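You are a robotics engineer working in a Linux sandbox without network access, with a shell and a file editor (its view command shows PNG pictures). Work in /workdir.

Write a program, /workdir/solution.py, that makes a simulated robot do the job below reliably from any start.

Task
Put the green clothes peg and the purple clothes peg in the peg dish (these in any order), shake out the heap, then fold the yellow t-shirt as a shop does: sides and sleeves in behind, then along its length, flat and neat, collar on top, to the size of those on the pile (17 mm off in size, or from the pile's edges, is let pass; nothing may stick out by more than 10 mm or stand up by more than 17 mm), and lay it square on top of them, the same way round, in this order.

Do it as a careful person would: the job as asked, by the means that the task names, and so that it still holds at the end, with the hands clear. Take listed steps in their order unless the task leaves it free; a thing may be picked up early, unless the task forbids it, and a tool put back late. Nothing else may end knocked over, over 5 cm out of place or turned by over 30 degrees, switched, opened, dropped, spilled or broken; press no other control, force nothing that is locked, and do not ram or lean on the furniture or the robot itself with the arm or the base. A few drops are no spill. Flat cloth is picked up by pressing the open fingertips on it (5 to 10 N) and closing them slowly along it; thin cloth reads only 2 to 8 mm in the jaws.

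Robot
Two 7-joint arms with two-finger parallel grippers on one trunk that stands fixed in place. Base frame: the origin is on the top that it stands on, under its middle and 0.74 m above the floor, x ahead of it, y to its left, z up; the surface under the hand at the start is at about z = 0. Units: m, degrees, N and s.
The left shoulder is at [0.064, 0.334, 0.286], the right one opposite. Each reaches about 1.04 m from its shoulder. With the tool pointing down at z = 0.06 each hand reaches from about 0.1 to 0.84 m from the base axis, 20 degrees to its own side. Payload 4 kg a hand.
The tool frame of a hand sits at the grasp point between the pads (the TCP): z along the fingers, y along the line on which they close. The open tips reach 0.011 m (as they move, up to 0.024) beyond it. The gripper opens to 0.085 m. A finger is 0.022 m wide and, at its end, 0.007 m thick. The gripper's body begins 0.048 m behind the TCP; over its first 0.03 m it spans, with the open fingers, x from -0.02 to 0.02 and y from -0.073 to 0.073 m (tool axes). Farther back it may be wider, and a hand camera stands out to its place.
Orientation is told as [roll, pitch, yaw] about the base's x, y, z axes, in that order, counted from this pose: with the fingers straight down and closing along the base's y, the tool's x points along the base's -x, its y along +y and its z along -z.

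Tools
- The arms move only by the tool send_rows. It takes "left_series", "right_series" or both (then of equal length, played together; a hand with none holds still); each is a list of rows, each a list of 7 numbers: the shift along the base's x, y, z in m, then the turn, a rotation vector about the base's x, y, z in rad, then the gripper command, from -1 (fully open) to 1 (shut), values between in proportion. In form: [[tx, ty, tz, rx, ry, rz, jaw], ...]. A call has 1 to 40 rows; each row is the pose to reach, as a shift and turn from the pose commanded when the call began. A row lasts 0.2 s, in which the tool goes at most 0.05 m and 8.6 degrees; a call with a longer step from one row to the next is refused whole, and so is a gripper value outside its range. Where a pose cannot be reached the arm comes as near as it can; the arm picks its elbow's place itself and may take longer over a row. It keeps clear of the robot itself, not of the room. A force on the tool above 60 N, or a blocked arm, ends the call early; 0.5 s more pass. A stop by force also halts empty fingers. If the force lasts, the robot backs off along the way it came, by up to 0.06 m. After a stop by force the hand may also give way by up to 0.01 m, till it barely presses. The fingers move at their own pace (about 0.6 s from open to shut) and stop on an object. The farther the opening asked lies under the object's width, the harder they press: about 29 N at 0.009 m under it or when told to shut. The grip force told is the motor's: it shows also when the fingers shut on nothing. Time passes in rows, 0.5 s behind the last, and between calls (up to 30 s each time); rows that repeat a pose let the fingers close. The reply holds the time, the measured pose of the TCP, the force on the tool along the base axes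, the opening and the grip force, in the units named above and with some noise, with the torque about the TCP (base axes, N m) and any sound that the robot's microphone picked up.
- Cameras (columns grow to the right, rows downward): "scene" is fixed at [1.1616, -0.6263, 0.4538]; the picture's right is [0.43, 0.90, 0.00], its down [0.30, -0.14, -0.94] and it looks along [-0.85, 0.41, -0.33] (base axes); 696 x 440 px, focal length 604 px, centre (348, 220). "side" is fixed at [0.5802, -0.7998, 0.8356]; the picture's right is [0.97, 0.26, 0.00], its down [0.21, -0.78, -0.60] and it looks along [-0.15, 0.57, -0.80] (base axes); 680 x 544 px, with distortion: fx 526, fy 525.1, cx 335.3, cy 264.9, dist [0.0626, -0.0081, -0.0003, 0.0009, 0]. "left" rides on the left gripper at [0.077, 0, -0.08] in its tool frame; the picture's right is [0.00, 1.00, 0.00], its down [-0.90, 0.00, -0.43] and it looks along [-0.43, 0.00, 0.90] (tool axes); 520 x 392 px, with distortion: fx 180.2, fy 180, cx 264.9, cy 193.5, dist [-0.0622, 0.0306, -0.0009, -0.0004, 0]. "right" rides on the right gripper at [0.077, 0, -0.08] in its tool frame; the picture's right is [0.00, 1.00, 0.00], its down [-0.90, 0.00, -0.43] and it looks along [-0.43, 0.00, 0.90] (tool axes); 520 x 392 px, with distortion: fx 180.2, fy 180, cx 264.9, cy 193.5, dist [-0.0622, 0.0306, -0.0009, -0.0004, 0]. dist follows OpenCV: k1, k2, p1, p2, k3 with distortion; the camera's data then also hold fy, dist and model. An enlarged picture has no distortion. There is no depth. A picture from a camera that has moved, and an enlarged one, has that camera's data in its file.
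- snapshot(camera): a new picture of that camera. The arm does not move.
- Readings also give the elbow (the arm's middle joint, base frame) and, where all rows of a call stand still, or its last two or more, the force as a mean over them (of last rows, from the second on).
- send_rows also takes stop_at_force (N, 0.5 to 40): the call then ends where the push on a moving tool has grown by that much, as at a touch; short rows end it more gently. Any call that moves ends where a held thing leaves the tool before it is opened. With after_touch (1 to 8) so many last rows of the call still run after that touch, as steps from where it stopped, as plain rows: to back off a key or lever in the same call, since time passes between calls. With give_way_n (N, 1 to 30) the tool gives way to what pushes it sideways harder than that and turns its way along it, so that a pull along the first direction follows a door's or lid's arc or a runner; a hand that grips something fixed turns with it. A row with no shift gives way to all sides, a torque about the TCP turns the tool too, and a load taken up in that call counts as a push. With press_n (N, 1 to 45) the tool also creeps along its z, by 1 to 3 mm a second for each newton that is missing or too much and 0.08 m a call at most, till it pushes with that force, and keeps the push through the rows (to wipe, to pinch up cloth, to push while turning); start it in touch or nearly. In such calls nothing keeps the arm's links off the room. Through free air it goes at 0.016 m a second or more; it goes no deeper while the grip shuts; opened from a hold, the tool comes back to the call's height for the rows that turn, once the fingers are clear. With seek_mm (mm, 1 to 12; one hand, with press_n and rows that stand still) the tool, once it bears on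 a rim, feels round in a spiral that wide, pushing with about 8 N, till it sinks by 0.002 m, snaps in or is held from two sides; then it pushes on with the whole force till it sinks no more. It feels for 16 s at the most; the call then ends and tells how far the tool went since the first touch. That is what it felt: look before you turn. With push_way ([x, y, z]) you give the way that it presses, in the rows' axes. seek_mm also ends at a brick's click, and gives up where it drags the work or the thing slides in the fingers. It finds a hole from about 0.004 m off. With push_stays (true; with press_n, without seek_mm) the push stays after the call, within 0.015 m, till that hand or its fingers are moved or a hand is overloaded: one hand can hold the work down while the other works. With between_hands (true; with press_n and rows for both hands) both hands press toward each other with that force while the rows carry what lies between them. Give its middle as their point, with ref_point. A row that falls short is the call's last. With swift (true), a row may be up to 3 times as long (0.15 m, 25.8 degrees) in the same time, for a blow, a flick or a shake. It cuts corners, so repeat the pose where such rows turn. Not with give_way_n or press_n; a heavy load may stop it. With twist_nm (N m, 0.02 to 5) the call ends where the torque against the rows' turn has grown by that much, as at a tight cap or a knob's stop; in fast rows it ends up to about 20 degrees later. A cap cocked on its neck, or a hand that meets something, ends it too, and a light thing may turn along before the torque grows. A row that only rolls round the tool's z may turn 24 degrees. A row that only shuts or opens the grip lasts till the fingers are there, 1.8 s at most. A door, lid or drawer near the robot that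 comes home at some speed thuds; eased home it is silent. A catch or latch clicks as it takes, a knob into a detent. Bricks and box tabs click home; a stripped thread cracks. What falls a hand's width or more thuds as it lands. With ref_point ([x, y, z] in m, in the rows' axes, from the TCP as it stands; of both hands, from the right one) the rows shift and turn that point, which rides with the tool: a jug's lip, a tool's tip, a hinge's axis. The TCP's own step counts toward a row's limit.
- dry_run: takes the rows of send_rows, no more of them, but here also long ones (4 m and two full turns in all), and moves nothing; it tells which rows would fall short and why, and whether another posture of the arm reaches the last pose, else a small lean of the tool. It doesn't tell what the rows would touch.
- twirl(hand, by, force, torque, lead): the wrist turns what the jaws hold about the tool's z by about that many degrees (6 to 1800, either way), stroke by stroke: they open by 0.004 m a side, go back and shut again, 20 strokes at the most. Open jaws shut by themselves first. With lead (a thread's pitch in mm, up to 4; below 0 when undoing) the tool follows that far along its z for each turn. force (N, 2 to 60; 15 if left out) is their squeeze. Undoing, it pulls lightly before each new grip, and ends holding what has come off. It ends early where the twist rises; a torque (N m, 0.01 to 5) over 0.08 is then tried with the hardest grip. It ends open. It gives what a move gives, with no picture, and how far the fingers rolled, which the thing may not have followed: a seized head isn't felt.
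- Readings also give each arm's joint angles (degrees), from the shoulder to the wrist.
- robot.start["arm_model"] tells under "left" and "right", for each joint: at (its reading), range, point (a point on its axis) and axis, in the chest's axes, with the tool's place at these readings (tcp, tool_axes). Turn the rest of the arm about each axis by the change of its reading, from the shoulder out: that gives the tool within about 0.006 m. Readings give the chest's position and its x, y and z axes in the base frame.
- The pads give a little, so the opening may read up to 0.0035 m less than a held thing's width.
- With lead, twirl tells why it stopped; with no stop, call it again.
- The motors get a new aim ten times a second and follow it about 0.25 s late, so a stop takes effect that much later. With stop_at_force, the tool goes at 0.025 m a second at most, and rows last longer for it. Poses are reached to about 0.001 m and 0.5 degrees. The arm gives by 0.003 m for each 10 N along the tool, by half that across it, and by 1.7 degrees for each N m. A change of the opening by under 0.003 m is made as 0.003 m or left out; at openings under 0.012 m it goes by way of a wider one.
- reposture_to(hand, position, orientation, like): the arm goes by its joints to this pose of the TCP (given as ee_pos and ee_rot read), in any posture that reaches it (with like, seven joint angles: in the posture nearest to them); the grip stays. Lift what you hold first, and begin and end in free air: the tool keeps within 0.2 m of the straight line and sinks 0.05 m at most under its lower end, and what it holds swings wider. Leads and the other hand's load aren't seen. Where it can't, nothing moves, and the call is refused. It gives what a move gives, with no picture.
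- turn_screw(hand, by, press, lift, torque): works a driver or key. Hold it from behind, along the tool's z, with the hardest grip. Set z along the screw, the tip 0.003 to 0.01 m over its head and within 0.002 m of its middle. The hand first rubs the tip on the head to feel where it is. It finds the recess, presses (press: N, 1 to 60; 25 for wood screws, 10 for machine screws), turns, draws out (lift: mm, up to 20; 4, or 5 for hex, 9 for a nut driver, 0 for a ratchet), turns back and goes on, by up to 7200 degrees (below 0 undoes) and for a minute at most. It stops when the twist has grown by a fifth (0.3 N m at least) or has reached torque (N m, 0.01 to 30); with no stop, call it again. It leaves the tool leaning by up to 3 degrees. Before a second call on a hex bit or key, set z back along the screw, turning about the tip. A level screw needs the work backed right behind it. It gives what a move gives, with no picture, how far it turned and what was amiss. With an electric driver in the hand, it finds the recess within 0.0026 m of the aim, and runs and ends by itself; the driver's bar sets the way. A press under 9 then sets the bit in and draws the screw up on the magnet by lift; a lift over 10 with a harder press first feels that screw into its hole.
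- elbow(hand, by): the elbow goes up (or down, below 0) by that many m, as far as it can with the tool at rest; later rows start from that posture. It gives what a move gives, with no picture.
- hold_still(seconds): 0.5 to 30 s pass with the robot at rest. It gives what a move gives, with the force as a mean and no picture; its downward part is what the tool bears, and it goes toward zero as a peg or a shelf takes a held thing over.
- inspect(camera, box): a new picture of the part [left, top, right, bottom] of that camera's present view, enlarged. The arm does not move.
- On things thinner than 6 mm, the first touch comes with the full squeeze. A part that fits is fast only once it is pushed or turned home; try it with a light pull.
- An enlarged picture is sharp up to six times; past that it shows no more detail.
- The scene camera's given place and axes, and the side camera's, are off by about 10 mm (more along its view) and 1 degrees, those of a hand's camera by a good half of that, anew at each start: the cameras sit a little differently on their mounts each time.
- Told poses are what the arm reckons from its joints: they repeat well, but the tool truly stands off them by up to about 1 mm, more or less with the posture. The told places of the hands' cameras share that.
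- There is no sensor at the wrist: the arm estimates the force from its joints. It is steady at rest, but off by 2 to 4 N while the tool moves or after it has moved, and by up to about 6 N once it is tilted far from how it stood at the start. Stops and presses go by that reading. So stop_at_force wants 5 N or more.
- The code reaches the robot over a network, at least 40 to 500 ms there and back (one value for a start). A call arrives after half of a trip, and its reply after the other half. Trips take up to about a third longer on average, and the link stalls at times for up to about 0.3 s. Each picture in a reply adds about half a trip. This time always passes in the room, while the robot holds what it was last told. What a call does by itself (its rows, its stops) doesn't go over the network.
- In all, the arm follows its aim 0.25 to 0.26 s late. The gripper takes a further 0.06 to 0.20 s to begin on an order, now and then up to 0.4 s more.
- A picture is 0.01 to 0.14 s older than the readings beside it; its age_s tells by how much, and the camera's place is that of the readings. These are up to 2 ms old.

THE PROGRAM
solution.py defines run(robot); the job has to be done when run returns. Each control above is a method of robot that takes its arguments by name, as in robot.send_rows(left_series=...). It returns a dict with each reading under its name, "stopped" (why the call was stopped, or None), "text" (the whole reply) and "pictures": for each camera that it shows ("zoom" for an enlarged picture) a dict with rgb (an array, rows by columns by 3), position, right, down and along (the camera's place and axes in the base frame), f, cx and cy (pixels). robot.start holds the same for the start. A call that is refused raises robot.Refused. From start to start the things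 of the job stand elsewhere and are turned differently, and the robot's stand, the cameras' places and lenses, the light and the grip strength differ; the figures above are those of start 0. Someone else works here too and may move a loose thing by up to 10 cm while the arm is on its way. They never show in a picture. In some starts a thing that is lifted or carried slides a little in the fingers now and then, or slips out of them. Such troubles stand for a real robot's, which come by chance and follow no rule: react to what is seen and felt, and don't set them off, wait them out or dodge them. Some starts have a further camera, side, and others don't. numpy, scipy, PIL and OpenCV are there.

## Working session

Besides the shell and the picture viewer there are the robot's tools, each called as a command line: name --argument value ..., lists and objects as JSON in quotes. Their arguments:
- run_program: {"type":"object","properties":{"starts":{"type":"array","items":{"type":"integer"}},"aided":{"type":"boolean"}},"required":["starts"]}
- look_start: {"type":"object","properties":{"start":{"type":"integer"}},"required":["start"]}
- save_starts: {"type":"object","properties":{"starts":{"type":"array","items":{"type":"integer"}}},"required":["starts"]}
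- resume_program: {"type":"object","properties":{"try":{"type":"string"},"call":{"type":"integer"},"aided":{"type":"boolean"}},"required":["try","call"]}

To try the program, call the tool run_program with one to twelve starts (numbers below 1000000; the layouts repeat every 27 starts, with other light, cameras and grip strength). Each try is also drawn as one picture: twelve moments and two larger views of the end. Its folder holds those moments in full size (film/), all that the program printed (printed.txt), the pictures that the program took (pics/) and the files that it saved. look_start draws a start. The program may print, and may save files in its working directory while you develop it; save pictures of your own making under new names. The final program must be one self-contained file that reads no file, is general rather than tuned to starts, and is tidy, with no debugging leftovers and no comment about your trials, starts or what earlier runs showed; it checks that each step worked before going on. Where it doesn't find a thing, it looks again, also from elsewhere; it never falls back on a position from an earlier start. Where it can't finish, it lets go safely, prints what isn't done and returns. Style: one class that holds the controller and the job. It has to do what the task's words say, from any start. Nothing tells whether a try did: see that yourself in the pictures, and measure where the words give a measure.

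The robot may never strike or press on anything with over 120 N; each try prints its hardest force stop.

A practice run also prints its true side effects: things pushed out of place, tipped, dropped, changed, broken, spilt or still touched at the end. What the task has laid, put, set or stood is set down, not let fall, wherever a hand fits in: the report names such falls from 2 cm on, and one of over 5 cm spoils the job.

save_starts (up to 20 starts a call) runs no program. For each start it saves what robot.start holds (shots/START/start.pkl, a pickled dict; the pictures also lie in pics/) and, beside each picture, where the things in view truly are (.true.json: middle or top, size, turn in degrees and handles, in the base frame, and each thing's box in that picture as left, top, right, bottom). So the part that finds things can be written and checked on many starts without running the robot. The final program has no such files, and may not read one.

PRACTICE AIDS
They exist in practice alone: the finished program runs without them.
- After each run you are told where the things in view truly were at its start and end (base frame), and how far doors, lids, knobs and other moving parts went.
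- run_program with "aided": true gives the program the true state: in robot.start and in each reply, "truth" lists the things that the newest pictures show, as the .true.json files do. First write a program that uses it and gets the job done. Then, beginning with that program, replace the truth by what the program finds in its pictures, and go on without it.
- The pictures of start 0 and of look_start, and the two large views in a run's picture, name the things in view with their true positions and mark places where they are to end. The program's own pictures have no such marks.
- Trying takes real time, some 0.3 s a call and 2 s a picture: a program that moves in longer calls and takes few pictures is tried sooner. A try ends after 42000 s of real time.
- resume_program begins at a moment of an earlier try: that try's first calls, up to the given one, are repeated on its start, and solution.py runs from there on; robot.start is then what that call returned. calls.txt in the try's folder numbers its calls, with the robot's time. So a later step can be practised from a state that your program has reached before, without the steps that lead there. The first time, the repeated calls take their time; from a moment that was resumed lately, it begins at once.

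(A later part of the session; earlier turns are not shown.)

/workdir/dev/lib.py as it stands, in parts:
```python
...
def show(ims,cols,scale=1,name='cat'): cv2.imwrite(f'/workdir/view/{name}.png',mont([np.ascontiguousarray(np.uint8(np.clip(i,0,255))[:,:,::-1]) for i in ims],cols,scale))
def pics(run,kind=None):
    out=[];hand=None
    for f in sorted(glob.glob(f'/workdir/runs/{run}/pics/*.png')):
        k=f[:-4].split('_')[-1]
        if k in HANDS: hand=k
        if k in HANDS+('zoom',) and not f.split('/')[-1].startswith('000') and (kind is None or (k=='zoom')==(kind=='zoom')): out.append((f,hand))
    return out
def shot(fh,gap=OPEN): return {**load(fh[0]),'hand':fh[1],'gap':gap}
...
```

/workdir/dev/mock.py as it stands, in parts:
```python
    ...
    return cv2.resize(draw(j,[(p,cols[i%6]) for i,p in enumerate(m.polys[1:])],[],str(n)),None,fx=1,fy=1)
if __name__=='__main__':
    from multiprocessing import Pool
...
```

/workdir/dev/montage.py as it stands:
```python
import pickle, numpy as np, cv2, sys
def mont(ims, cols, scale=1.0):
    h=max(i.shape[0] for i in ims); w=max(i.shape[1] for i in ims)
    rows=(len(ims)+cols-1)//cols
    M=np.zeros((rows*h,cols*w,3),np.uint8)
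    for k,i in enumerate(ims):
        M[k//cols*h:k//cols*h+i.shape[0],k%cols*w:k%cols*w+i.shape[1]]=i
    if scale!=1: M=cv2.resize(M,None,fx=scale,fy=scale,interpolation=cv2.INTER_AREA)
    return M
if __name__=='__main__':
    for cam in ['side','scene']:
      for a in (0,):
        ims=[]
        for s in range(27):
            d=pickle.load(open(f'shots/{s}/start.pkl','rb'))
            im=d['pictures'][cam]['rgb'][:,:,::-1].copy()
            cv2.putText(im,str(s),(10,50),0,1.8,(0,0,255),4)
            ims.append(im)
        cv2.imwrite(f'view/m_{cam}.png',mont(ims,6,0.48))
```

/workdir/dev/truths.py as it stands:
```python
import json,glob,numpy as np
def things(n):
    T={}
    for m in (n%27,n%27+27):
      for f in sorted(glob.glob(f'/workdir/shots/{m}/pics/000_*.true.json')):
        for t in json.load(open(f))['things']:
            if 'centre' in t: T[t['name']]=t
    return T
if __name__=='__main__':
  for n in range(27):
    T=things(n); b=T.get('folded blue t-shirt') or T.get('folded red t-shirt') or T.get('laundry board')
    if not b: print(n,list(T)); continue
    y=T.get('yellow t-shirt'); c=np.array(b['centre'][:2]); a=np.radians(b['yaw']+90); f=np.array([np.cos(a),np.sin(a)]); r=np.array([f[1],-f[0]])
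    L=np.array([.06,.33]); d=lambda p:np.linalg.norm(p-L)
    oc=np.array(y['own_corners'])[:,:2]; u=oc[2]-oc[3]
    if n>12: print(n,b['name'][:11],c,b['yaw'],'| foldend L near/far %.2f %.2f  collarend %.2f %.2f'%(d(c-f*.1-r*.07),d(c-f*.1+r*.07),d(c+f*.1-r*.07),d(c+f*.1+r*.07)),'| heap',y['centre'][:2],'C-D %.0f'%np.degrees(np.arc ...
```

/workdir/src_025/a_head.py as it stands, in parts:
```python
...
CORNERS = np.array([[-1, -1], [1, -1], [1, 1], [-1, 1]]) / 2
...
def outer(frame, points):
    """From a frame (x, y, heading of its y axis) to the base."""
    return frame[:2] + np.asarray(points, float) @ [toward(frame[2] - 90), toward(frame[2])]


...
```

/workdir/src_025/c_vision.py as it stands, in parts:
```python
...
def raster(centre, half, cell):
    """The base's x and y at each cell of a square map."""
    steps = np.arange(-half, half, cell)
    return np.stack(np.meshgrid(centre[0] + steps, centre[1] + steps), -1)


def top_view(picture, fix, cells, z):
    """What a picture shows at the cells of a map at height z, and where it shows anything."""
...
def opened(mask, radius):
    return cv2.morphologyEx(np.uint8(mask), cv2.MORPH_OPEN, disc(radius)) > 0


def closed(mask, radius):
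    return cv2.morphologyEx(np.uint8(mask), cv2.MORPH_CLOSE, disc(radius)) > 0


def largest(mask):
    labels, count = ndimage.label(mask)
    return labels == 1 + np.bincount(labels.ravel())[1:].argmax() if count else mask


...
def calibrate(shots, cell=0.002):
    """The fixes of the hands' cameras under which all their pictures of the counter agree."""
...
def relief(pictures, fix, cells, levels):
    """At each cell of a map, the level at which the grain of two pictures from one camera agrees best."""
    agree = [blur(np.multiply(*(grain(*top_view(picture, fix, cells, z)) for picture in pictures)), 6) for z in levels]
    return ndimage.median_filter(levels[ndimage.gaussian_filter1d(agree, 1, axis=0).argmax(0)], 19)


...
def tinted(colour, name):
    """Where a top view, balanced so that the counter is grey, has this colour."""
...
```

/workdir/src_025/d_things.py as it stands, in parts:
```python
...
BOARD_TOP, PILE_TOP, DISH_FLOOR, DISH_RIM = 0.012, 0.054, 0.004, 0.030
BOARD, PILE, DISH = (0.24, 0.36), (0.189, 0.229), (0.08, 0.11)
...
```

```bash
cd /workdir && ls runs/025_start551933 runs/025_start551933/pics | head -50 | tr '\n' ' '; cat runs/025_start551933/pics/$(ls runs/025_start551933/pics | grep zoom.json | tail -1); echo; cat runs/025_start551933/pics/005_left.json; echo; sed -n 1,30p dev/lib.py; tail -12 runs/025_start551933/calls.txt
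```

```text
runs/025_start551933: calls.txt film film.png pics printed.txt solution.py  runs/025_start551933/pics: 000_left.json 000_left.png 000_right.json 000_right.png 000_scene.json 000_scene.png 000_side.json 000_side.png 008_left.json 008_left.png 009_right.json 009_right.png 013_left.json 013_left.png 014_right.json 014_right.png 017_left.json 017_left.png 018_right.json 018_right.png 023_left.json 023_left.png 024_right.json 024_right.png 028_left.json 028_left.png 029_right.json 029_right.png 033_left.json 033_left.png 034_right.json 034_right.png 038_left.json 038_left.png 039_zoom.json 039_zoom.png 043_left.json 043_left.png 044_zoom.json 044_zoom.png 048_right.json {"position": [0.418, -0.0604, 0.3965], "right": [-0.2485, -0.9686, -0.0047], "down": [-0.9229, 0.2353, 0.3049], "along": [-0.2942, 0.0801, -0.9524], "f": 297.5, "cx": 193.9, "cy": 307.0, "age_s": 0.03}

import sys,glob,json,os,pickle,time,numpy as np,cv2
sys.path.insert(0,'/workdir/dev')
from geo import load
from truths import things
from montage import mont
exec(compile(''.join(open(f).read() for f in sorted(glob.glob('/workdir/src/*.py'))),'solution.py','exec'),globals())
np.set_printoptions(suppress=True,precision=3,linewidth=220)
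def show(ims,cols,scale=1,name='cat'): cv2.imwrite(f'/workdir/view/{name}.png',mont([np.ascontiguousarray(np.uint8(np.clip(i,0,255))[:,:,::-1]) for i in ims],cols,scale))
def pics(run,kind=None):
    out=[];hand=None
    for f in sorted(glob.glob(f'/workdir/runs/{run}/pics/*.png')):
        k=f[:-4].split('_')[-1]
        if k in HANDS: hand=k
        if k in HANDS+('zoom',) and not f.split('/')[-1].startswith('000') and (kind is None or (k=='zoom')==(kind=='zoom')): out.append((f,hand))
    return out
def shot(fh,gap=OPEN): return {**load(fh[0]),'hand':fh[1],'gap':gap}
def job(run,k=0):
    j=object.__new__(ShirtFolder); fs=sorted(glob.glob(f'/workdir/runs/{run}/state_*.pkl'),key=lambda f:float(f.split('_')[-1][:-4])); vars(j).update(pickle.load(open(fs[k],'rb'))); j.say=lambda *a:None; return j
281 639.0 s hold_still
282 639.4 s snapshot
283 640.0 s inspect
284 642.0 s send_rows
285 643.5 s hold_still
286 643.8 s snapshot
287 644.5 s inspect
288 646.7 s send_rows
289 648.2 s hold_still
290 648.5 s snapshot
291 649.1 s inspect
292 653.5 s send_rowscat: runs/025_start551933/pics/005_left.json: No such file or directory
```

```bash
cd /workdir/dev && cat > ends2.py <<'E'
"""ends2.py run:x,y,turn ...: last pictures of a final-build run, in the TRUE pile frame; top view and relief"""
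from lib import *
def work(arg):
    run,t=arg.split(':'); x,y,turn=map(float,t.split(','))
    plain=pics(run,'plain')[:12]
    fix,matches,err=calibrate([(h,shot((f,h))) for f,h in plain])
    z=pics(run,'zoom')[-2:]; P=[shot(f) for f in z]; hand=P[0]['hand']
    pile=np.array([x,y,turn+90])
    g=raster((0,0),.16,.001); cells=outer(pile,g.reshape(-1,2)).reshape(g.shape)
    c,seen=top_view(P[0],fix[hand],cells,PILE_TOP+.018)
    ring=seen&(np.abs(g[...,1]-.145)<.01)
    grey=np.median(c[ring],0) if ring.any() else np.median(c[seen],0)
    m=ndimage.binary_fill_holes(largest(closed(opened(tinted(c/grey,'yellow'),3),6)))
    q=g[m]; ext=np.r_[-q.min(0),q.max(0)]-np.tile(PILE,2)/2
    H=relief(P,fix[hand],cells,PILE_TOP+np.arange(0,.055,.001))-PILE_TOP
    ins=ndimage.distance_transform_edt(m)>20
    print(run,'cal',matches,'edges(l,b,r,t)',np.round(ext*1000),'size',np.round(np.ptp(q,axis=0)*1000),'thick med %.0f max %.0f'%(np.median(H[ins])*1000,H[ins].max()*1000),flush=True)
    g2=raster((0,0),.16,.0007); c2,_=top_view(P[0],fix[hand],outer(pile,g2.reshape(-1,2)).reshape(g2.shape),PILE_TOP+.018)
    im=np.ascontiguousarray(np.uint8(np.clip(c2/np.percentile(c2,99)*255,0,255)))
    Q=lambda q:np.int32((q-g2[0,0])/.0007)
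    for k,col in((0,(0,255,255)),(.017,(255,0,0))): cv2.polylines(im,[Q(CORNERS*(np.array(PILE)+2*k))],True,col,1)
    im=np.ascontiguousarray(im[::-1]); cv2.putText(im,run,(3,14),0,.5,(255,255,255),1)
    h=cv2.applyColorMap(np.uint8(np.clip(H/.045*255,0,255)),cv2.COLORMAP_JET)[...,::-1]*(ndimage.distance_transform_edt(m)>10)[...,None]
    return im,cv2.resize(np.ascontiguousarray(np.uint8(h)[::-1]),im.shape[1::-1])
if __name__=='__main__':
    from multiprocessing import Pool
    R=Pool(2).map(work,sys.argv[1:],1)
    show([r[0] for r in R],3,1); show([r[1] for r in R],3,.6,'relief')
E
python3 ends2.py 025_start551933:0.402,-0.127,-10 025_start226823:0.476,-0.126,0 025_start657075:0.53,-0.116,22 025_start318014:0.574,0.479,37 025_start704341:0.302,-0.55,-55 025_start611659:0.497,-0.144,1
```

```text
025_start551933 cal 957 edges(l,b,r,t) [ 11.   5. -12.   6.] size [188. 240.] thick med 21 max 54
025_start226823 cal 1671 edges(l,b,r,t) [-2.  2.  7.  6.] size [194. 237.] thick med 21 max 54
025_start318014 cal 1412 edges(l,b,r,t) [7. 3. 3. 5.] size [199. 237.] thick med 22 max 54
025_start657075 cal 1959 edges(l,b,r,t) [  3.  12.  -5. -10.] size [187. 231.] thick med 22 max 54
025_start704341 cal 1290 edges(l,b,r,t) [4. 1. 1. 5.] size [194. 235.] thick med 24 max 54
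025_start611659 cal 1308 edges(l,b,r,t) [ 6.  5.  1. -6.] size [196. 228.] thick med 23 max 54
```

View /workdir/view/cat.png

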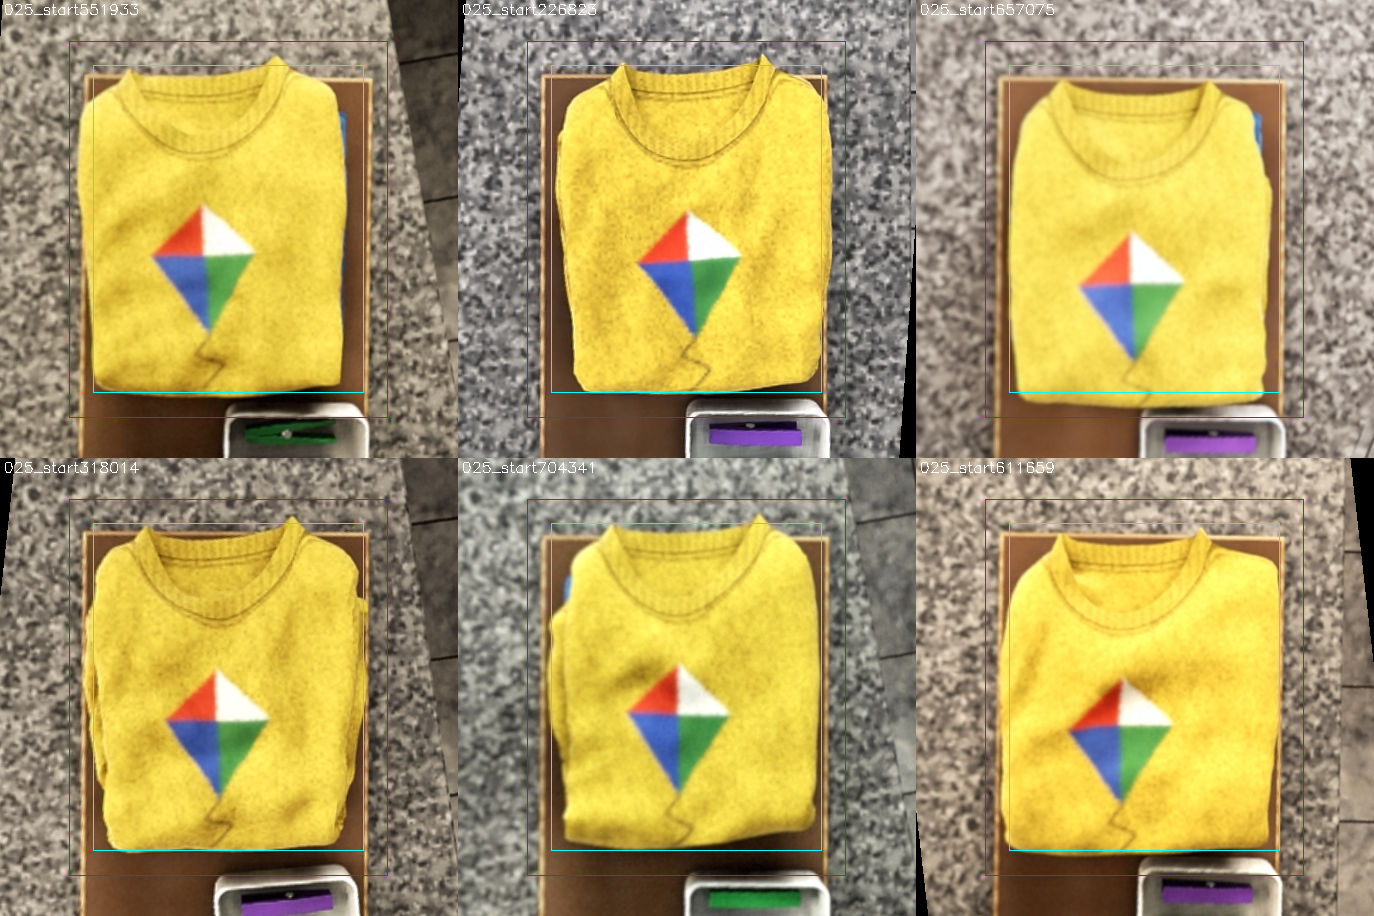

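View /workdir/view/relief.png

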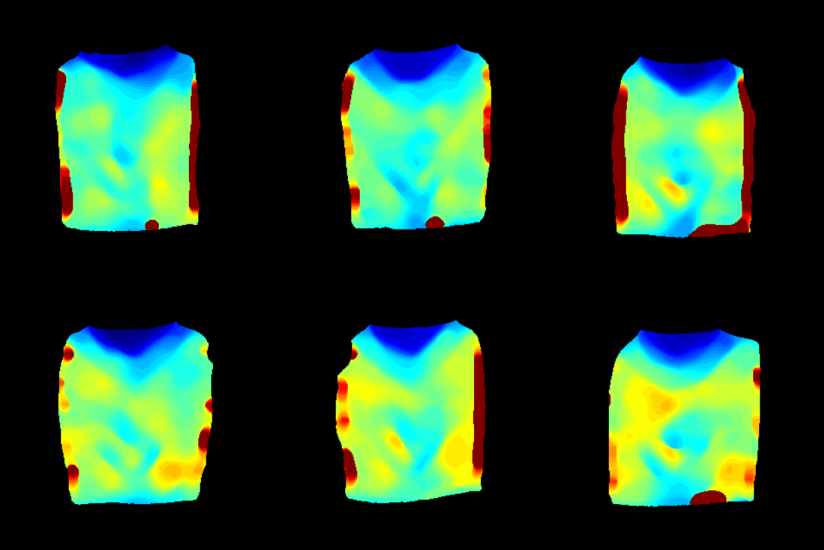

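```bash
cd /workdir/dev && cat > last.py <<'E'
"""last.py glob: crop round the yellow shirt in the last film frame"""
import sys,glob,cv2,numpy as np
from montage import mont
out=[]
for run in sorted(glob.glob('/workdir/runs/'+sys.argv[1])):
    im=cv2.imread(sorted(glob.glob(run+'/film/11_*'))[-1]); b,g,r=np.moveaxis(im.astype(float)+5,2,0)
    m=np.uint8((b<.5*g)&(g>.7*r)&(g<1.1*r)&(g>70)); m=cv2.morphologyEx(m,cv2.MORPH_OPEN,np.ones((3,3)))
    n,l,s,c=cv2.connectedComponentsWithStats(m); k=1+s[1:,4].argmax(); x,y=c[k]; w=int(s[k,2]*.95)+10
    crop=cv2.getRectSubPix(im,(2*w,int(1.3*w)),(x,y+.1*w)); crop=cv2.resize(crop,(660,430),interpolation=cv2.INTER_CUBIC)
    cv2.putText(crop,run.split('/')[-1],(4,18),0,.6,(255,255,255),2); out.append(crop)
cv2.imwrite('/workdir/view/cat.png',mont(out,2,1))
E
python3 last.py '025_*'
```

```text
(no output)
```

View /workdir/view/cat.png

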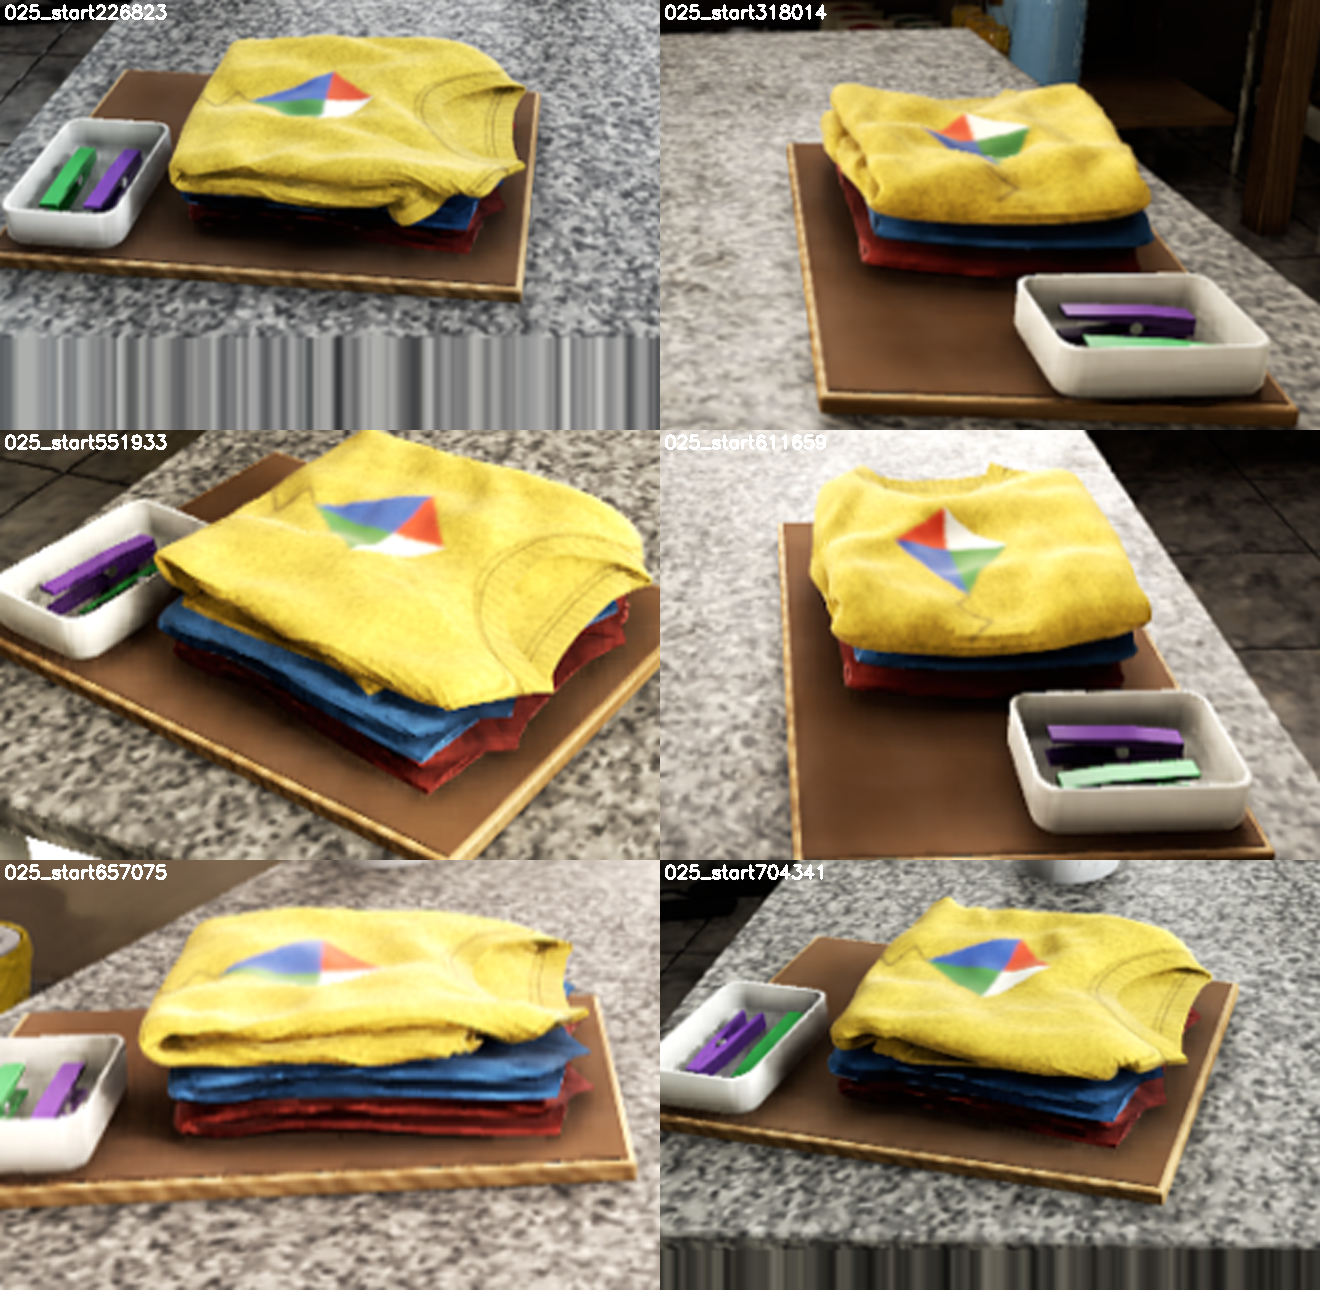

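run_program --starts '[745333,655419,577671,469748,26475,744294]'

```text
start 745333: the program ran to its end; ended at 513 s after 285 calls; force stops 0; side effects: none; picture: runs/026_start745333/film.png
truly, at the start (base frame, m): green clothes peg middle [0.386, -0.323, 0.021], turned -5.0 degrees; peg dish top [0.537, -0.338, 0.016], turned 175.0 degrees; purple clothes peg middle [0.435, -0.328, 0.021], turned -5.0 degrees; yellow t-shirt middle [0.438, 0.216, 0.032], its own corners (two of the hem, then the upper outer ends) [[0.44, 0.137, 0.001], [0.434, 0.209, 0.001], [0.538, 0.262, 0.001], [0.359, 0.164, 0.001]], the middle of its top edge [0.464, 0.299, 0.005], 21% lying open; folded blue t-shirt middle [0.5, -0.152, 0.043], turned -5.0 degrees; folded red t-shirt middle [0.503, -0.145, 0.022], turned -6.0 degrees; laundry board middle [0.492, -0.203, 0.006], turned -5.0 degrees; peg dish middle [0.537, -0.338, 0.027], turned -5.0 degrees
truly, at the end (base frame, m): green clothes peg middle [0.539, -0.322, 0.025], turned -99.0 degrees; peg dish top [0.536, -0.341, 0.016], turned 175.0 degrees; purple clothes peg middle [0.537, -0.357, 0.025], turned -94.0 degrees; yellow t-shirt middle [0.501, -0.168, 0.066], its own corners (two of the hem, then the upper outer ends) [[0.477, -0.071, 0.058], [0.545, -0.074, 0.063], [0.454, -0.123, 0.072], [0.555, -0.161, 0.062]], the middle of its top edge [0.517, -0.048, 0.055], 26% lying open; folded blue t-shirt middle [0.5, -0.152, 0.043], turned -5.0 degrees; peg dish middle [0.536, -0.341, 0.027], turned -5.0 degrees; laundry board middle [0.493, -0.203, 0.006], turned -5.0 degrees; folded red t-shirt middle [0.503, -0.145, 0.022], turned -6.0 degrees
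The shirt lies on the pile, its edges within 5 mm of the others and flat to 5 mm.

start 655419: the program ran to its end; ended at 613 s after 290 calls; force stops 0; side effects: none; picture: runs/026_start655419/film.png
truly, at the start (base frame, m): green clothes peg middle [0.32, -0.32, 0.021], turned 8.0 degrees; peg dish top [0.47, -0.299, 0.016], turned -172.0 degrees; purple clothes peg middle [0.369, -0.313, 0.021], turned 8.0 degrees; yellow t-shirt middle [0.296, 0.228, 0.032], its own corners (two of the hem, then the upper outer ends) [[0.313, 0.151, 0.001], [0.294, 0.221, 0.001], [0.387, 0.292, 0.001], [0.229, 0.162, 0.001]], the middle of its top edge [0.306, 0.315, 0.005], 21% lying open; peg dish middle [0.47, -0.299, 0.027], turned 8.0 degrees; folded blue t-shirt middle [0.391, -0.127, 0.043], turned 9.0 degrees; folded red t-shirt middle [0.383, -0.118, 0.022], turned 7.0 degrees; laundry board middle [0.396, -0.178, 0.006], turned 8.0 degrees
truly, at the end (base frame, m): green clothes peg middle [0.47, -0.315, 0.025], turned -80.0 degrees; peg dish top [0.47, -0.297, 0.016], turned -172.0 degrees; purple clothes peg middle [0.469, -0.281, 0.025], turned 98.0 degrees; yellow t-shirt middle [0.393, -0.141, 0.066], its own corners (two of the hem, then the upper outer ends) [[0.324, -0.069, 0.056], [0.41, -0.033, 0.055], [0.312, -0.161, 0.061], [0.395, -0.102, 0.064]], the middle of its top edge [0.393, -0.019, 0.055], 25% lying open; peg dish middle [0.47, -0.297, 0.027], turned 8.0 degrees; folded blue t-shirt middle [0.391, -0.127, 0.043], turned 9.0 degrees; laundry board middle [0.396, -0.178, 0.006], turned 8.0 degrees; folded red t-shirt middle [0.383, -0.118, 0.022], turned 7.0 degrees
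The shirt lies on the pile, its edges within 5 mm of the others and flat to 7 mm.

start 577671: the program ran to its end; ended at 453 s after 240 calls; force stops 0; side effects: none; picture: runs/026_start577671/film.png
truly, at the start (base frame, m): green clothes peg middle [0.343, -0.319, 0.021], turned 1.0 degrees; peg dish top [0.473, -0.343, 0.016], turned 172.0 degrees; purple clothes peg middle [0.393, -0.318, 0.021], turned 1.0 degrees; yellow t-shirt middle [0.431, 0.216, 0.032], its own corners (two of the hem, then the upper outer ends) [[0.435, 0.137, 0.001], [0.427, 0.209, 0.001], [0.53, 0.265, 0.001], [0.353, 0.161, 0.001]], the middle of its top edge [0.454, 0.3, 0.005], 21% lying open; peg dish middle [0.473, -0.343, 0.027], turned -8.0 degrees; folded blue t-shirt middle [0.437, -0.136, 0.043], turned 2.0 degrees; laundry board middle [0.436, -0.188, 0.006], turned 1.0 degrees; folded red t-shirt middle [0.435, -0.128, 0.022], turned 0.0 degrees
truly, at the end (base frame, m): green clothes peg middle [0.475, -0.328, 0.025], turned 79.0 degrees; peg dish top [0.472, -0.344, 0.016], turned 173.0 degrees; purple clothes peg middle [0.472, -0.358, 0.025], turned 84.0 degrees; yellow t-shirt middle [0.435, -0.152, 0.066], its own corners (two of the hem, then the upper outer ends) [[0.403, -0.058, 0.055], [0.466, -0.075, 0.058], [0.405, -0.147, 0.07], [0.496, -0.123, 0.062]], the middle of its top edge [0.415, -0.029, 0.055], 27% lying open; peg dish middle [0.472, -0.344, 0.027], turned -7.0 degrees; folded blue t-shirt middle [0.437, -0.136, 0.043], turned 2.0 degrees; laundry board middle [0.436, -0.188, 0.006], turned 1.0 degrees; folded red t-shirt middle [0.435, -0.128, 0.022], turned 0.0 degrees
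The shirt lies on the pile, its edges within 6 mm of the others and flat to 8 mm.

start 469748: the program ran to its end; ended at 479 s after 273 calls; force stops 0; side effects: none; picture: runs/026_start469748/film.png
truly, at the start (base frame, m): green clothes peg middle [0.277, -0.633, 0.021], turned -41.0 degrees; peg dish top [0.391, -0.733, 0.016], turned 139.0 degrees; purple clothes peg middle [0.314, -0.666, 0.021], turned -41.0 degrees; yellow t-shirt middle [0.688, -0.235, 0.032], its own corners (two of the hem, then the upper outer ends) [[0.624, -0.282, 0.001], [0.681, -0.235, 0.001], [0.784, -0.29, 0.001], [0.6, -0.201, 0.001]], the middle of its top edge [0.771, -0.207, 0.005], 21% lying open; peg dish middle [0.391, -0.733, 0.027], turned -41.0 degrees; laundry board middle [0.434, -0.598, 0.006], turned -41.0 degrees
truly, at the end (base frame, m): green clothes peg middle [0.401, -0.72, 0.025], turned 48.0 degrees; peg dish top [0.39, -0.734, 0.016], turned 139.0 degrees; purple clothes peg middle [0.38, -0.745, 0.025], turned 49.0 degrees; yellow t-shirt middle [0.458, -0.572, 0.067], its own corners (two of the hem, then the upper outer ends) [[0.491, -0.489, 0.055], [0.559, -0.522, 0.06], [0.449, -0.525, 0.078], [0.499, -0.558, 0.06]], the middle of its top edge [0.538, -0.481, 0.055], 26% lying open; folded blue t-shirt middle [0.47, -0.56, 0.043], turned -41.0 degrees; folded red t-shirt middle [0.473, -0.55, 0.022], turned -42.0 degrees
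The shirt lies on the pile, its edges within 4 mm of the others and flat to 7 mm.

start 26475: the program ran to its end; ended at 518 s after 286 calls; force stops 0; side effects: none; picture: runs/026_start26475/film.png
truly, at the start (base frame, m): green clothes peg middle [0.262, -0.584, 0.021], turned -47.0 degrees; peg dish top [0.366, -0.694, 0.016], turned 133.0 degrees; purple clothes peg middle [0.296, -0.62, 0.021], turned -47.0 degrees; yellow t-shirt middle [0.71, -0.236, 0.032], its own corners (two of the hem, then the upper outer ends) [[0.651, -0.29, 0.001], [0.703, -0.238, 0.001], [0.81, -0.282, 0.001], [0.619, -0.211, 0.001]], the middle of its top edge [0.79, -0.201, 0.005], 21% lying open; folded blue t-shirt middle [0.461, -0.53, 0.043], turned -46.0 degrees; folded red t-shirt middle [0.466, -0.525, 0.022], turned -47.0 degrees; laundry board middle [0.422, -0.563, 0.006], turned -47.0 degrees; peg dish middle [0.366, -0.694, 0.027], turned -47.0 degrees
truly, at the end (base frame, m): green clothes peg middle [0.378, -0.685, 0.025], turned 40.0 degrees; peg dish top [0.364, -0.696, 0.016], turned 134.0 degrees; purple clothes peg middle [0.353, -0.707, 0.025], turned 43.0 degrees; yellow t-shirt middle [0.452, -0.54, 0.066], its own corners (two of the hem, then the upper outer ends) [[0.492, -0.433, 0.056], [0.543, -0.516, 0.058], [0.472, -0.551, 0.071], [0.486, -0.556, 0.064]], the middle of its top edge [0.551, -0.466, 0.055], 27% lying open; folded blue t-shirt middle [0.461, -0.53, 0.043], turned -46.0 degrees; folded red t-shirt middle [0.466, -0.525, 0.022], turned -47.0 degrees; laundry board middle [0.422, -0.564, 0.006], turned -47.0 degrees
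The shirt lies on the pile, its edges within 4 mm of the others and flat to 5 mm.

start 744294: the program ran to its end; ended at 447 s after 244 calls; force stops 0; side effects: none; picture: runs/026_start744294/film.png
truly, at the start (base frame, m): green clothes peg middle [0.444, -0.301, 0.018], turned -152.0 degrees; peg dish top [0.604, -0.328, 0.016], turned 178.0 degrees; purple clothes peg middle [0.511, -0.316, 0.021], turned -2.0 degrees; yellow t-shirt middle [0.565, 0.242, 0.032], its own corners (two of the hem, then the upper outer ends) [[0.597, 0.17, 0.001], [0.565, 0.235, 0.001], [0.641, 0.323, 0.001], [0.512, 0.164, 0.001]], the middle of its top edge [0.558, 0.329, 0.005], 21% lying open; peg dish middle [0.604, -0.328, 0.027], turned -2.0 degrees; folded blue t-shirt middle [0.565, -0.136, 0.043], turned -1.0 degrees; laundry board middle [0.561, -0.188, 0.006], turned -2.0 degrees; folded red t-shirt middle [0.566, -0.129, 0.022], turned -3.0 degrees
truly, at the end (base frame, m): green clothes peg middle [0.602, -0.345, 0.022], turned -107.0 degrees; peg dish top [0.604, -0.327, 0.016], turned 178.0 degrees; purple clothes peg middle [0.603, -0.312, 0.025], turned -92.0 degrees; yellow t-shirt middle [0.56, -0.153, 0.065], its own corners (two of the hem, then the upper outer ends) [[0.524, -0.056, 0.055], [0.613, -0.054, 0.058], [0.51, -0.135, 0.068], [0.609, -0.136, 0.062]], the middle of its top edge [0.557, -0.027, 0.055], 27% lying open; folded blue t-shirt middle [0.565, -0.136, 0.043], turned -1.0 degrees; peg dish middle [0.604, -0.327, 0.027], turned -2.0 degrees; laundry board middle [0.561, -0.188, 0.006], turned -2.0 degrees; folded red t-shirt middle [0.566, -0.129, 0.022], turned -3.0 degrees
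The shirt lies on the pile, its edges within 4 mm of the others and flat to 10 mm.
```

```bash
cd /workdir/dev && sed -i 's/ins=ndimage.distance_transform_edt(m)>20/ins=ndimage.distance_transform_edt(m)>29/' ends2.py && python3 ends2.py 026_start745333:0.5,-0.152,-5 026_start655419:0.391,-0.127,9 026_start577671:0.437,-0.136,2 026_start469748:0.47,-0.56,-41 026_start26475:0.461,-0.53,-46 026_start744294:0.565,-0.136,-1 && cp ../view/cat.png ../view/top.png && python3 last.py '026_*'
```

```text
026_start745333 cal 1501 edges(l,b,r,t) [-5.  5.  2. -6.] size [186. 228.] thick med 25 max 30
026_start655419 cal 982 edges(l,b,r,t) [ 4. -1. -4. -1.] size [189. 227.] thick med 24 max 31
026_start469748 cal 2207 edges(l,b,r,t) [ 1.  0. -0. -3.] size [190. 226.] thick med 25 max 33
026_start577671 cal 1672 edges(l,b,r,t) [-1.  1. -3.  5.] size [185. 235.] thick med 22 max 31
026_start26475 cal 2292 edges(l,b,r,t) [-3.  2.  3. -0.] size [189. 231.] thick med 25 max 30
026_start744294 cal 2009 edges(l,b,r,t) [ 4.  0. -5.  3.] size [188. 232.] thick med 20 max 31
```

View /workdir/view/top.png

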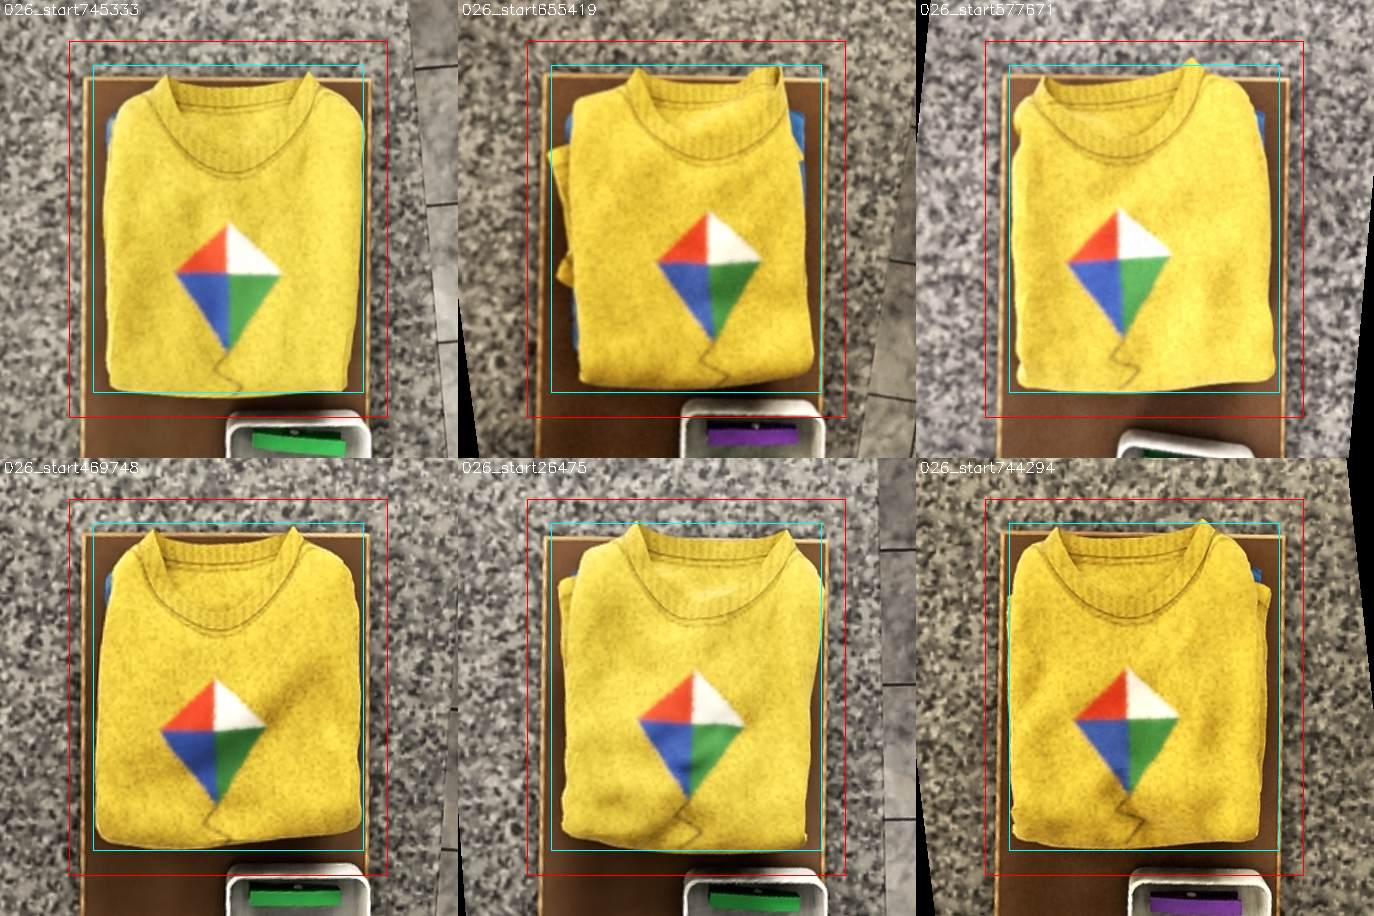

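View /workdir/view/cat.png

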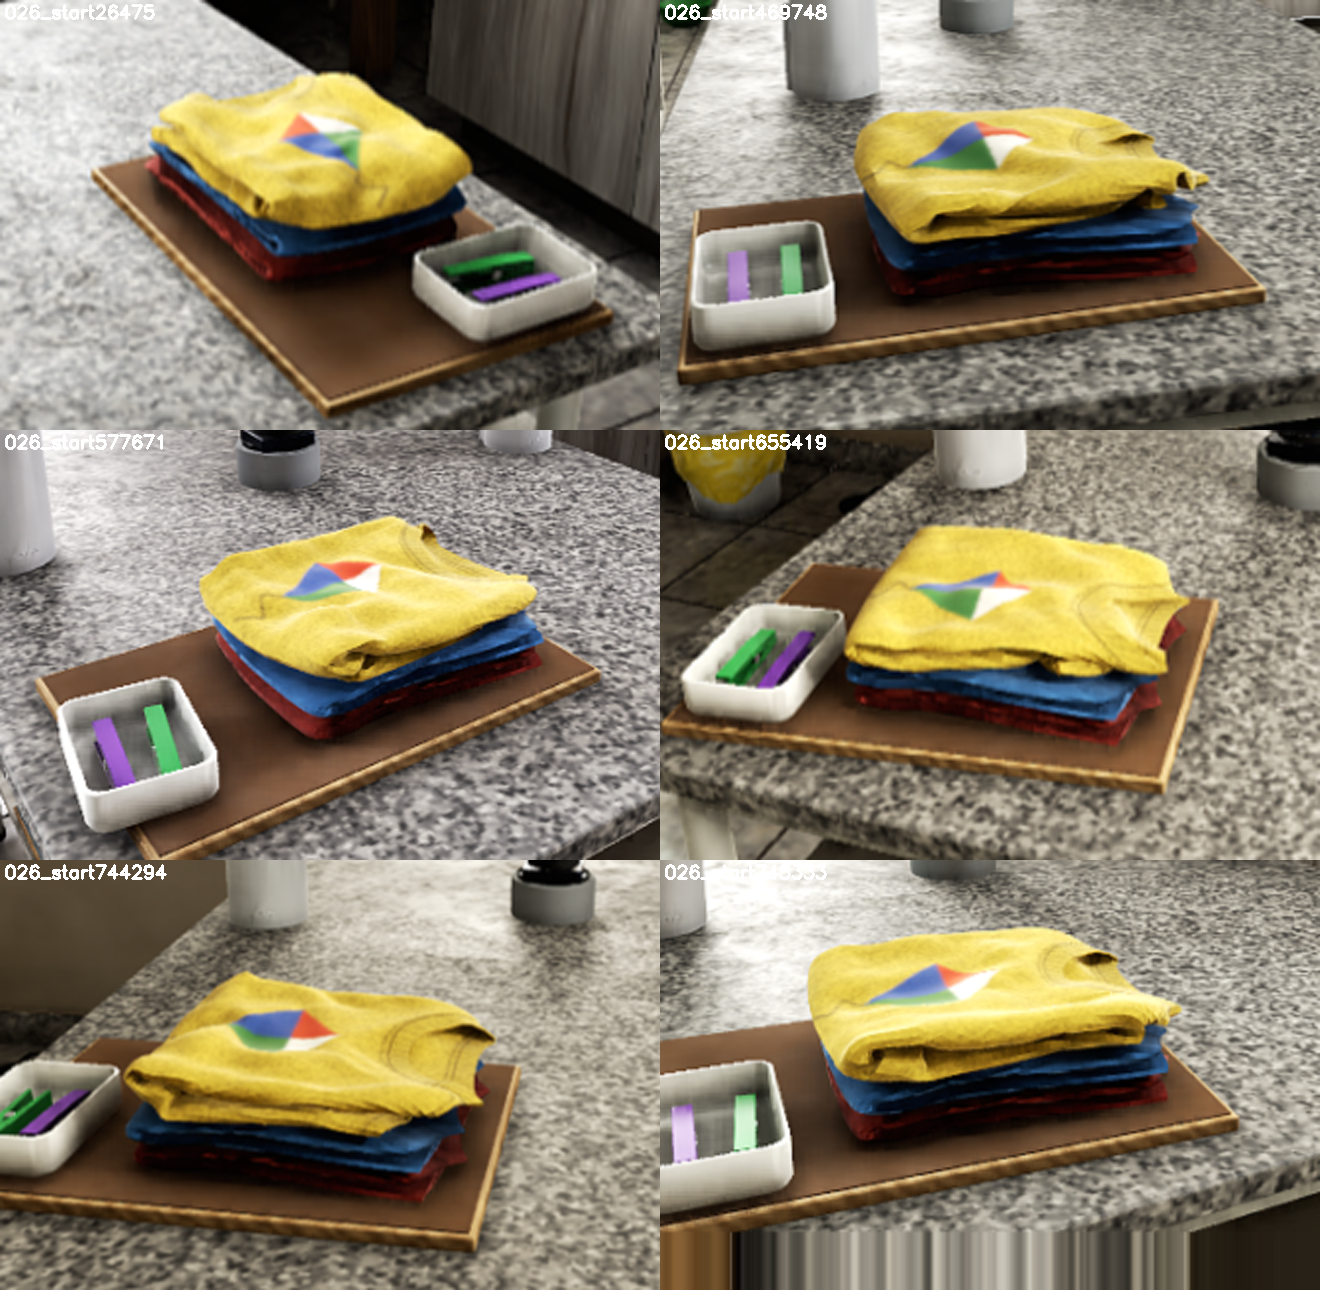

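```bash
cd /workdir/dev && cat > seq.py <<'E'
"""seq.py run: top views of the shirt in each zoom picture of a final-build run"""
from lib import *
run=sys.argv[1]; first=int(sys.argv[2]) if len(sys.argv)>2 else 100
fix,_,_=calibrate([(h,shot((f,h))) for f,h in pics(run,'plain')[:12]])
out=[]
for f,h in pics(run,'zoom'):
    n=int(f.split('/')[-1][:3])
    if n<first: continue
    P=shot((f,h)); cells=raster((.35,0),.9,.004); c,seen=top_view(P,fix[h],cells,.01)
    m=largest(opened(tinted(c/np.median(c[seen],0).mean(),'yellow'),1))
    if m.sum()<500: continue
    cells=raster(cells[m].mean(0),.28,.0012); c,seen=top_view(P,fix[h],cells,.01)
    im=np.ascontiguousarray(np.uint8(np.clip(c/np.percentile(c,99)*255,0,255))[::-1]); cv2.putText(im,str(n),(3,16),0,.6,(255,255,255),2); out.append(im)
show(out,4,.8)
E
python3 seq.py 026_start655419 100; grep -E "follow|placed|side |strip|folded|packet" ../runs/024_start*/log.txt | grep -v "   " | cut -c9-260
```

```text
024_start101/log.txt:[2765s t=255.1] side -1.0 -0.087
024_start101/log.txt:[3220s t=329.3] follow [  0.4276  -0.2898 133.1213] [0.0014 0.0049 0.0123] [[-89, -91, -91, -88, -88, -82], [160, 158, 157, 160, 231, 226]]
024_start101/log.txt:[3220s t=329.3] side 1.0 0.08548759781892368
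024_start101/log.txt:[3508s t=355.7] follow [  0.4238  -0.2934 134.4185] [0.0019 0.0072 0.0123] [[-84, -89, -88, -89, -88, -91], [85, 88, 87, 89, 88, 92]]
024_start101/log.txt:[3508s t=355.7] strip 0.00016832090273284072 0.44108914203171223 0.22708914203171224
024_start101/log.txt:[3909s t=387.6] folded [-0.0962  0.2259] [0.0943 0.4425]
024_start101/log.txt:[5590s t=506.3] placed [ 8 14 -7 -7] [ -8.3 -11.2] 0.6 [[-95, -98, -101, -102, -102, -102], [81, 81, 78, 83, 86, 86]]
024_start101/log.txt:[6013s t=545.9] placed [ 9 10 -1  0] [-6.1 -5.7] -2.0 [[-95, -99, -101, -103, -103, -100], [83, 84, 84, 88, 91, 92]]
024_start101/log.txt:[6103s t=564.0] placed [ 9  9 -1  0] [-6.  -5.6] -2.0 [[-95, -98, -101, -103, -104, -100], [83, 84, 85, 88, 90, 92]]
024_start172/log.txt:[2807s t=269.5] side -1.0 -0.087
024_start172/log.txt:[3191s t=332.4] side 1.0 0.08366744136106014
024_start172/log.txt:[3483s t=362.4] strip -8.012353440230701e-05 0.44272184275015564 0.22872184275015564
024_start172/log.txt:[3832s t=392.6] folded [-0.0979  0.227 ] [0.0958 0.4426]
024_start172/log.txt:[5183s t=461.8] placed [ 5 -5 -3  2] [-4.7  4.3] -0.5 [[-97, -98, -98, -99, -99, -98], [86, 88, 88, 89, 89, 90]]
024_start36/log.txt:[2957s t=294.7] side -1.0 -0.087
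024_start36/log.txt:[3568s t=383.6] side 1.0 0.08704817236794801
024_start36/log.txt:[3873s t=412.6] strip 0.0012197979753398873 0.443147741041279 0.22914774104127902
024_start36/log.txt:[4316s t=445.1] folded [-0.0991  0.2253] [0.0946 0.4425]
024_start36/log.txt:[5501s t=512.4] placed [ 3 -2 -4  5] [-5.  3.] 2.0 [[-92, -96, -97, -98, -98, -98], [88, 88, 87, 87, 87, 86]]
024_start36/log.txt:[5606s t=533.6] placed [ 4 -1 -5  4] [-5.1  2.9] 1.7 [[-92, -97, -96, -98, -99, -98], [88, 88, 87, 87, 87, 87]]
024_start58/log.txt:[2965s t=305.3] side -1.0 -0.087
024_start58/log.txt:[3481s t=375.7] side 1.0 0.08539307455887574
024_start58/log.txt:[3751s t=407.6] strip -0.0016025785590317496 0.4453180701823714 0.2313180701823714
024_start58/log.txt:[4155s t=436.9] folded [-0.1001  0.2249] [0.0974 0.4429]
024_start58/log.txt:[5551s t=504.4] placed [ 0  5  3 -7] [ 1.5 -5. ] -2.0 [[-93, -92, -92, -92, -91, -90], [90, 93, 94, 94, 95, 97]]
024_start61/log.txt:[2651s t=257.3] side 1.0 0.087
024_start61/log.txt:[2924s t=284.7] follow [ 0.0923  0.0659 28.6965] [0.0009 0.0033 0.0097] [[-156, -157, -157, -160, -224, -202], [89, 89, 86, 89, 87, 88]]
024_start61/log.txt:[3082s t=315.4] side -1.0 -0.08638584215078368
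024_start61/log.txt:[3335s t=343.6] follow [ 0.1326  0.0197 28.8621] [0.002  0.0044 0.0085] [[-85, -88, -90, -91, -90, -90], [89, 89, 87, 88, 90, 90]]
024_start61/log.txt:[3511s t=371.4] follow [ 0.1674  0.001  43.2103] [0.0017 0.0044 0.0088] [[-86, -89, -89, -90, -89, -89], [89, 89, 87, 89, 90, 90]]
024_start61/log.txt:[3512s t=371.4] strip -0.0005236137760698769 0.4422907335989949 0.2282907335989949
024_start61/log.txt:[3884s t=401.1] follow [ 0.1878  0.0024 44.8124] [0.0028 0.0104 0.0153] [[-94, -93, -91, -90, -90, -90], [93, 93, 92, 92, 90, 88]]
024_start61/log.txt:[3884s t=401.1] folded [-0.0942  0.2263] [0.0954 0.437 ]
024_start61/log.txt:[3900s t=405.5] packet [ 0.1878  0.0024 44.8124] [0.1896 0.2107] 2.6220895839248692
024_start61/log.txt:[5311s t=475.9] placed [ 5  0 -2  0] [-3.4 -0.5] 1.4 [[-89, -92, -93, -98, -99, -100], [86, 87, 89, 89, 92, 91]]
024_start72/log.txt:[3073s t=302.6] side -1.0 -0.087
024_start72/log.txt:[3352s t=336.3] side 1.0 0.08706222636291955
024_start72/log.txt:[3635s t=370.3] strip -0.00031835583626280644 0.4415905078982164 0.22759050789821642
024_start72/log.txt:[5598s t=484.3] placed [4 0 4 2] [-0.6  0.7] -1.1 [[-96, -97, -98, -98, -97, -99], [94, 94, 94, 96, 98, 98]]
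```

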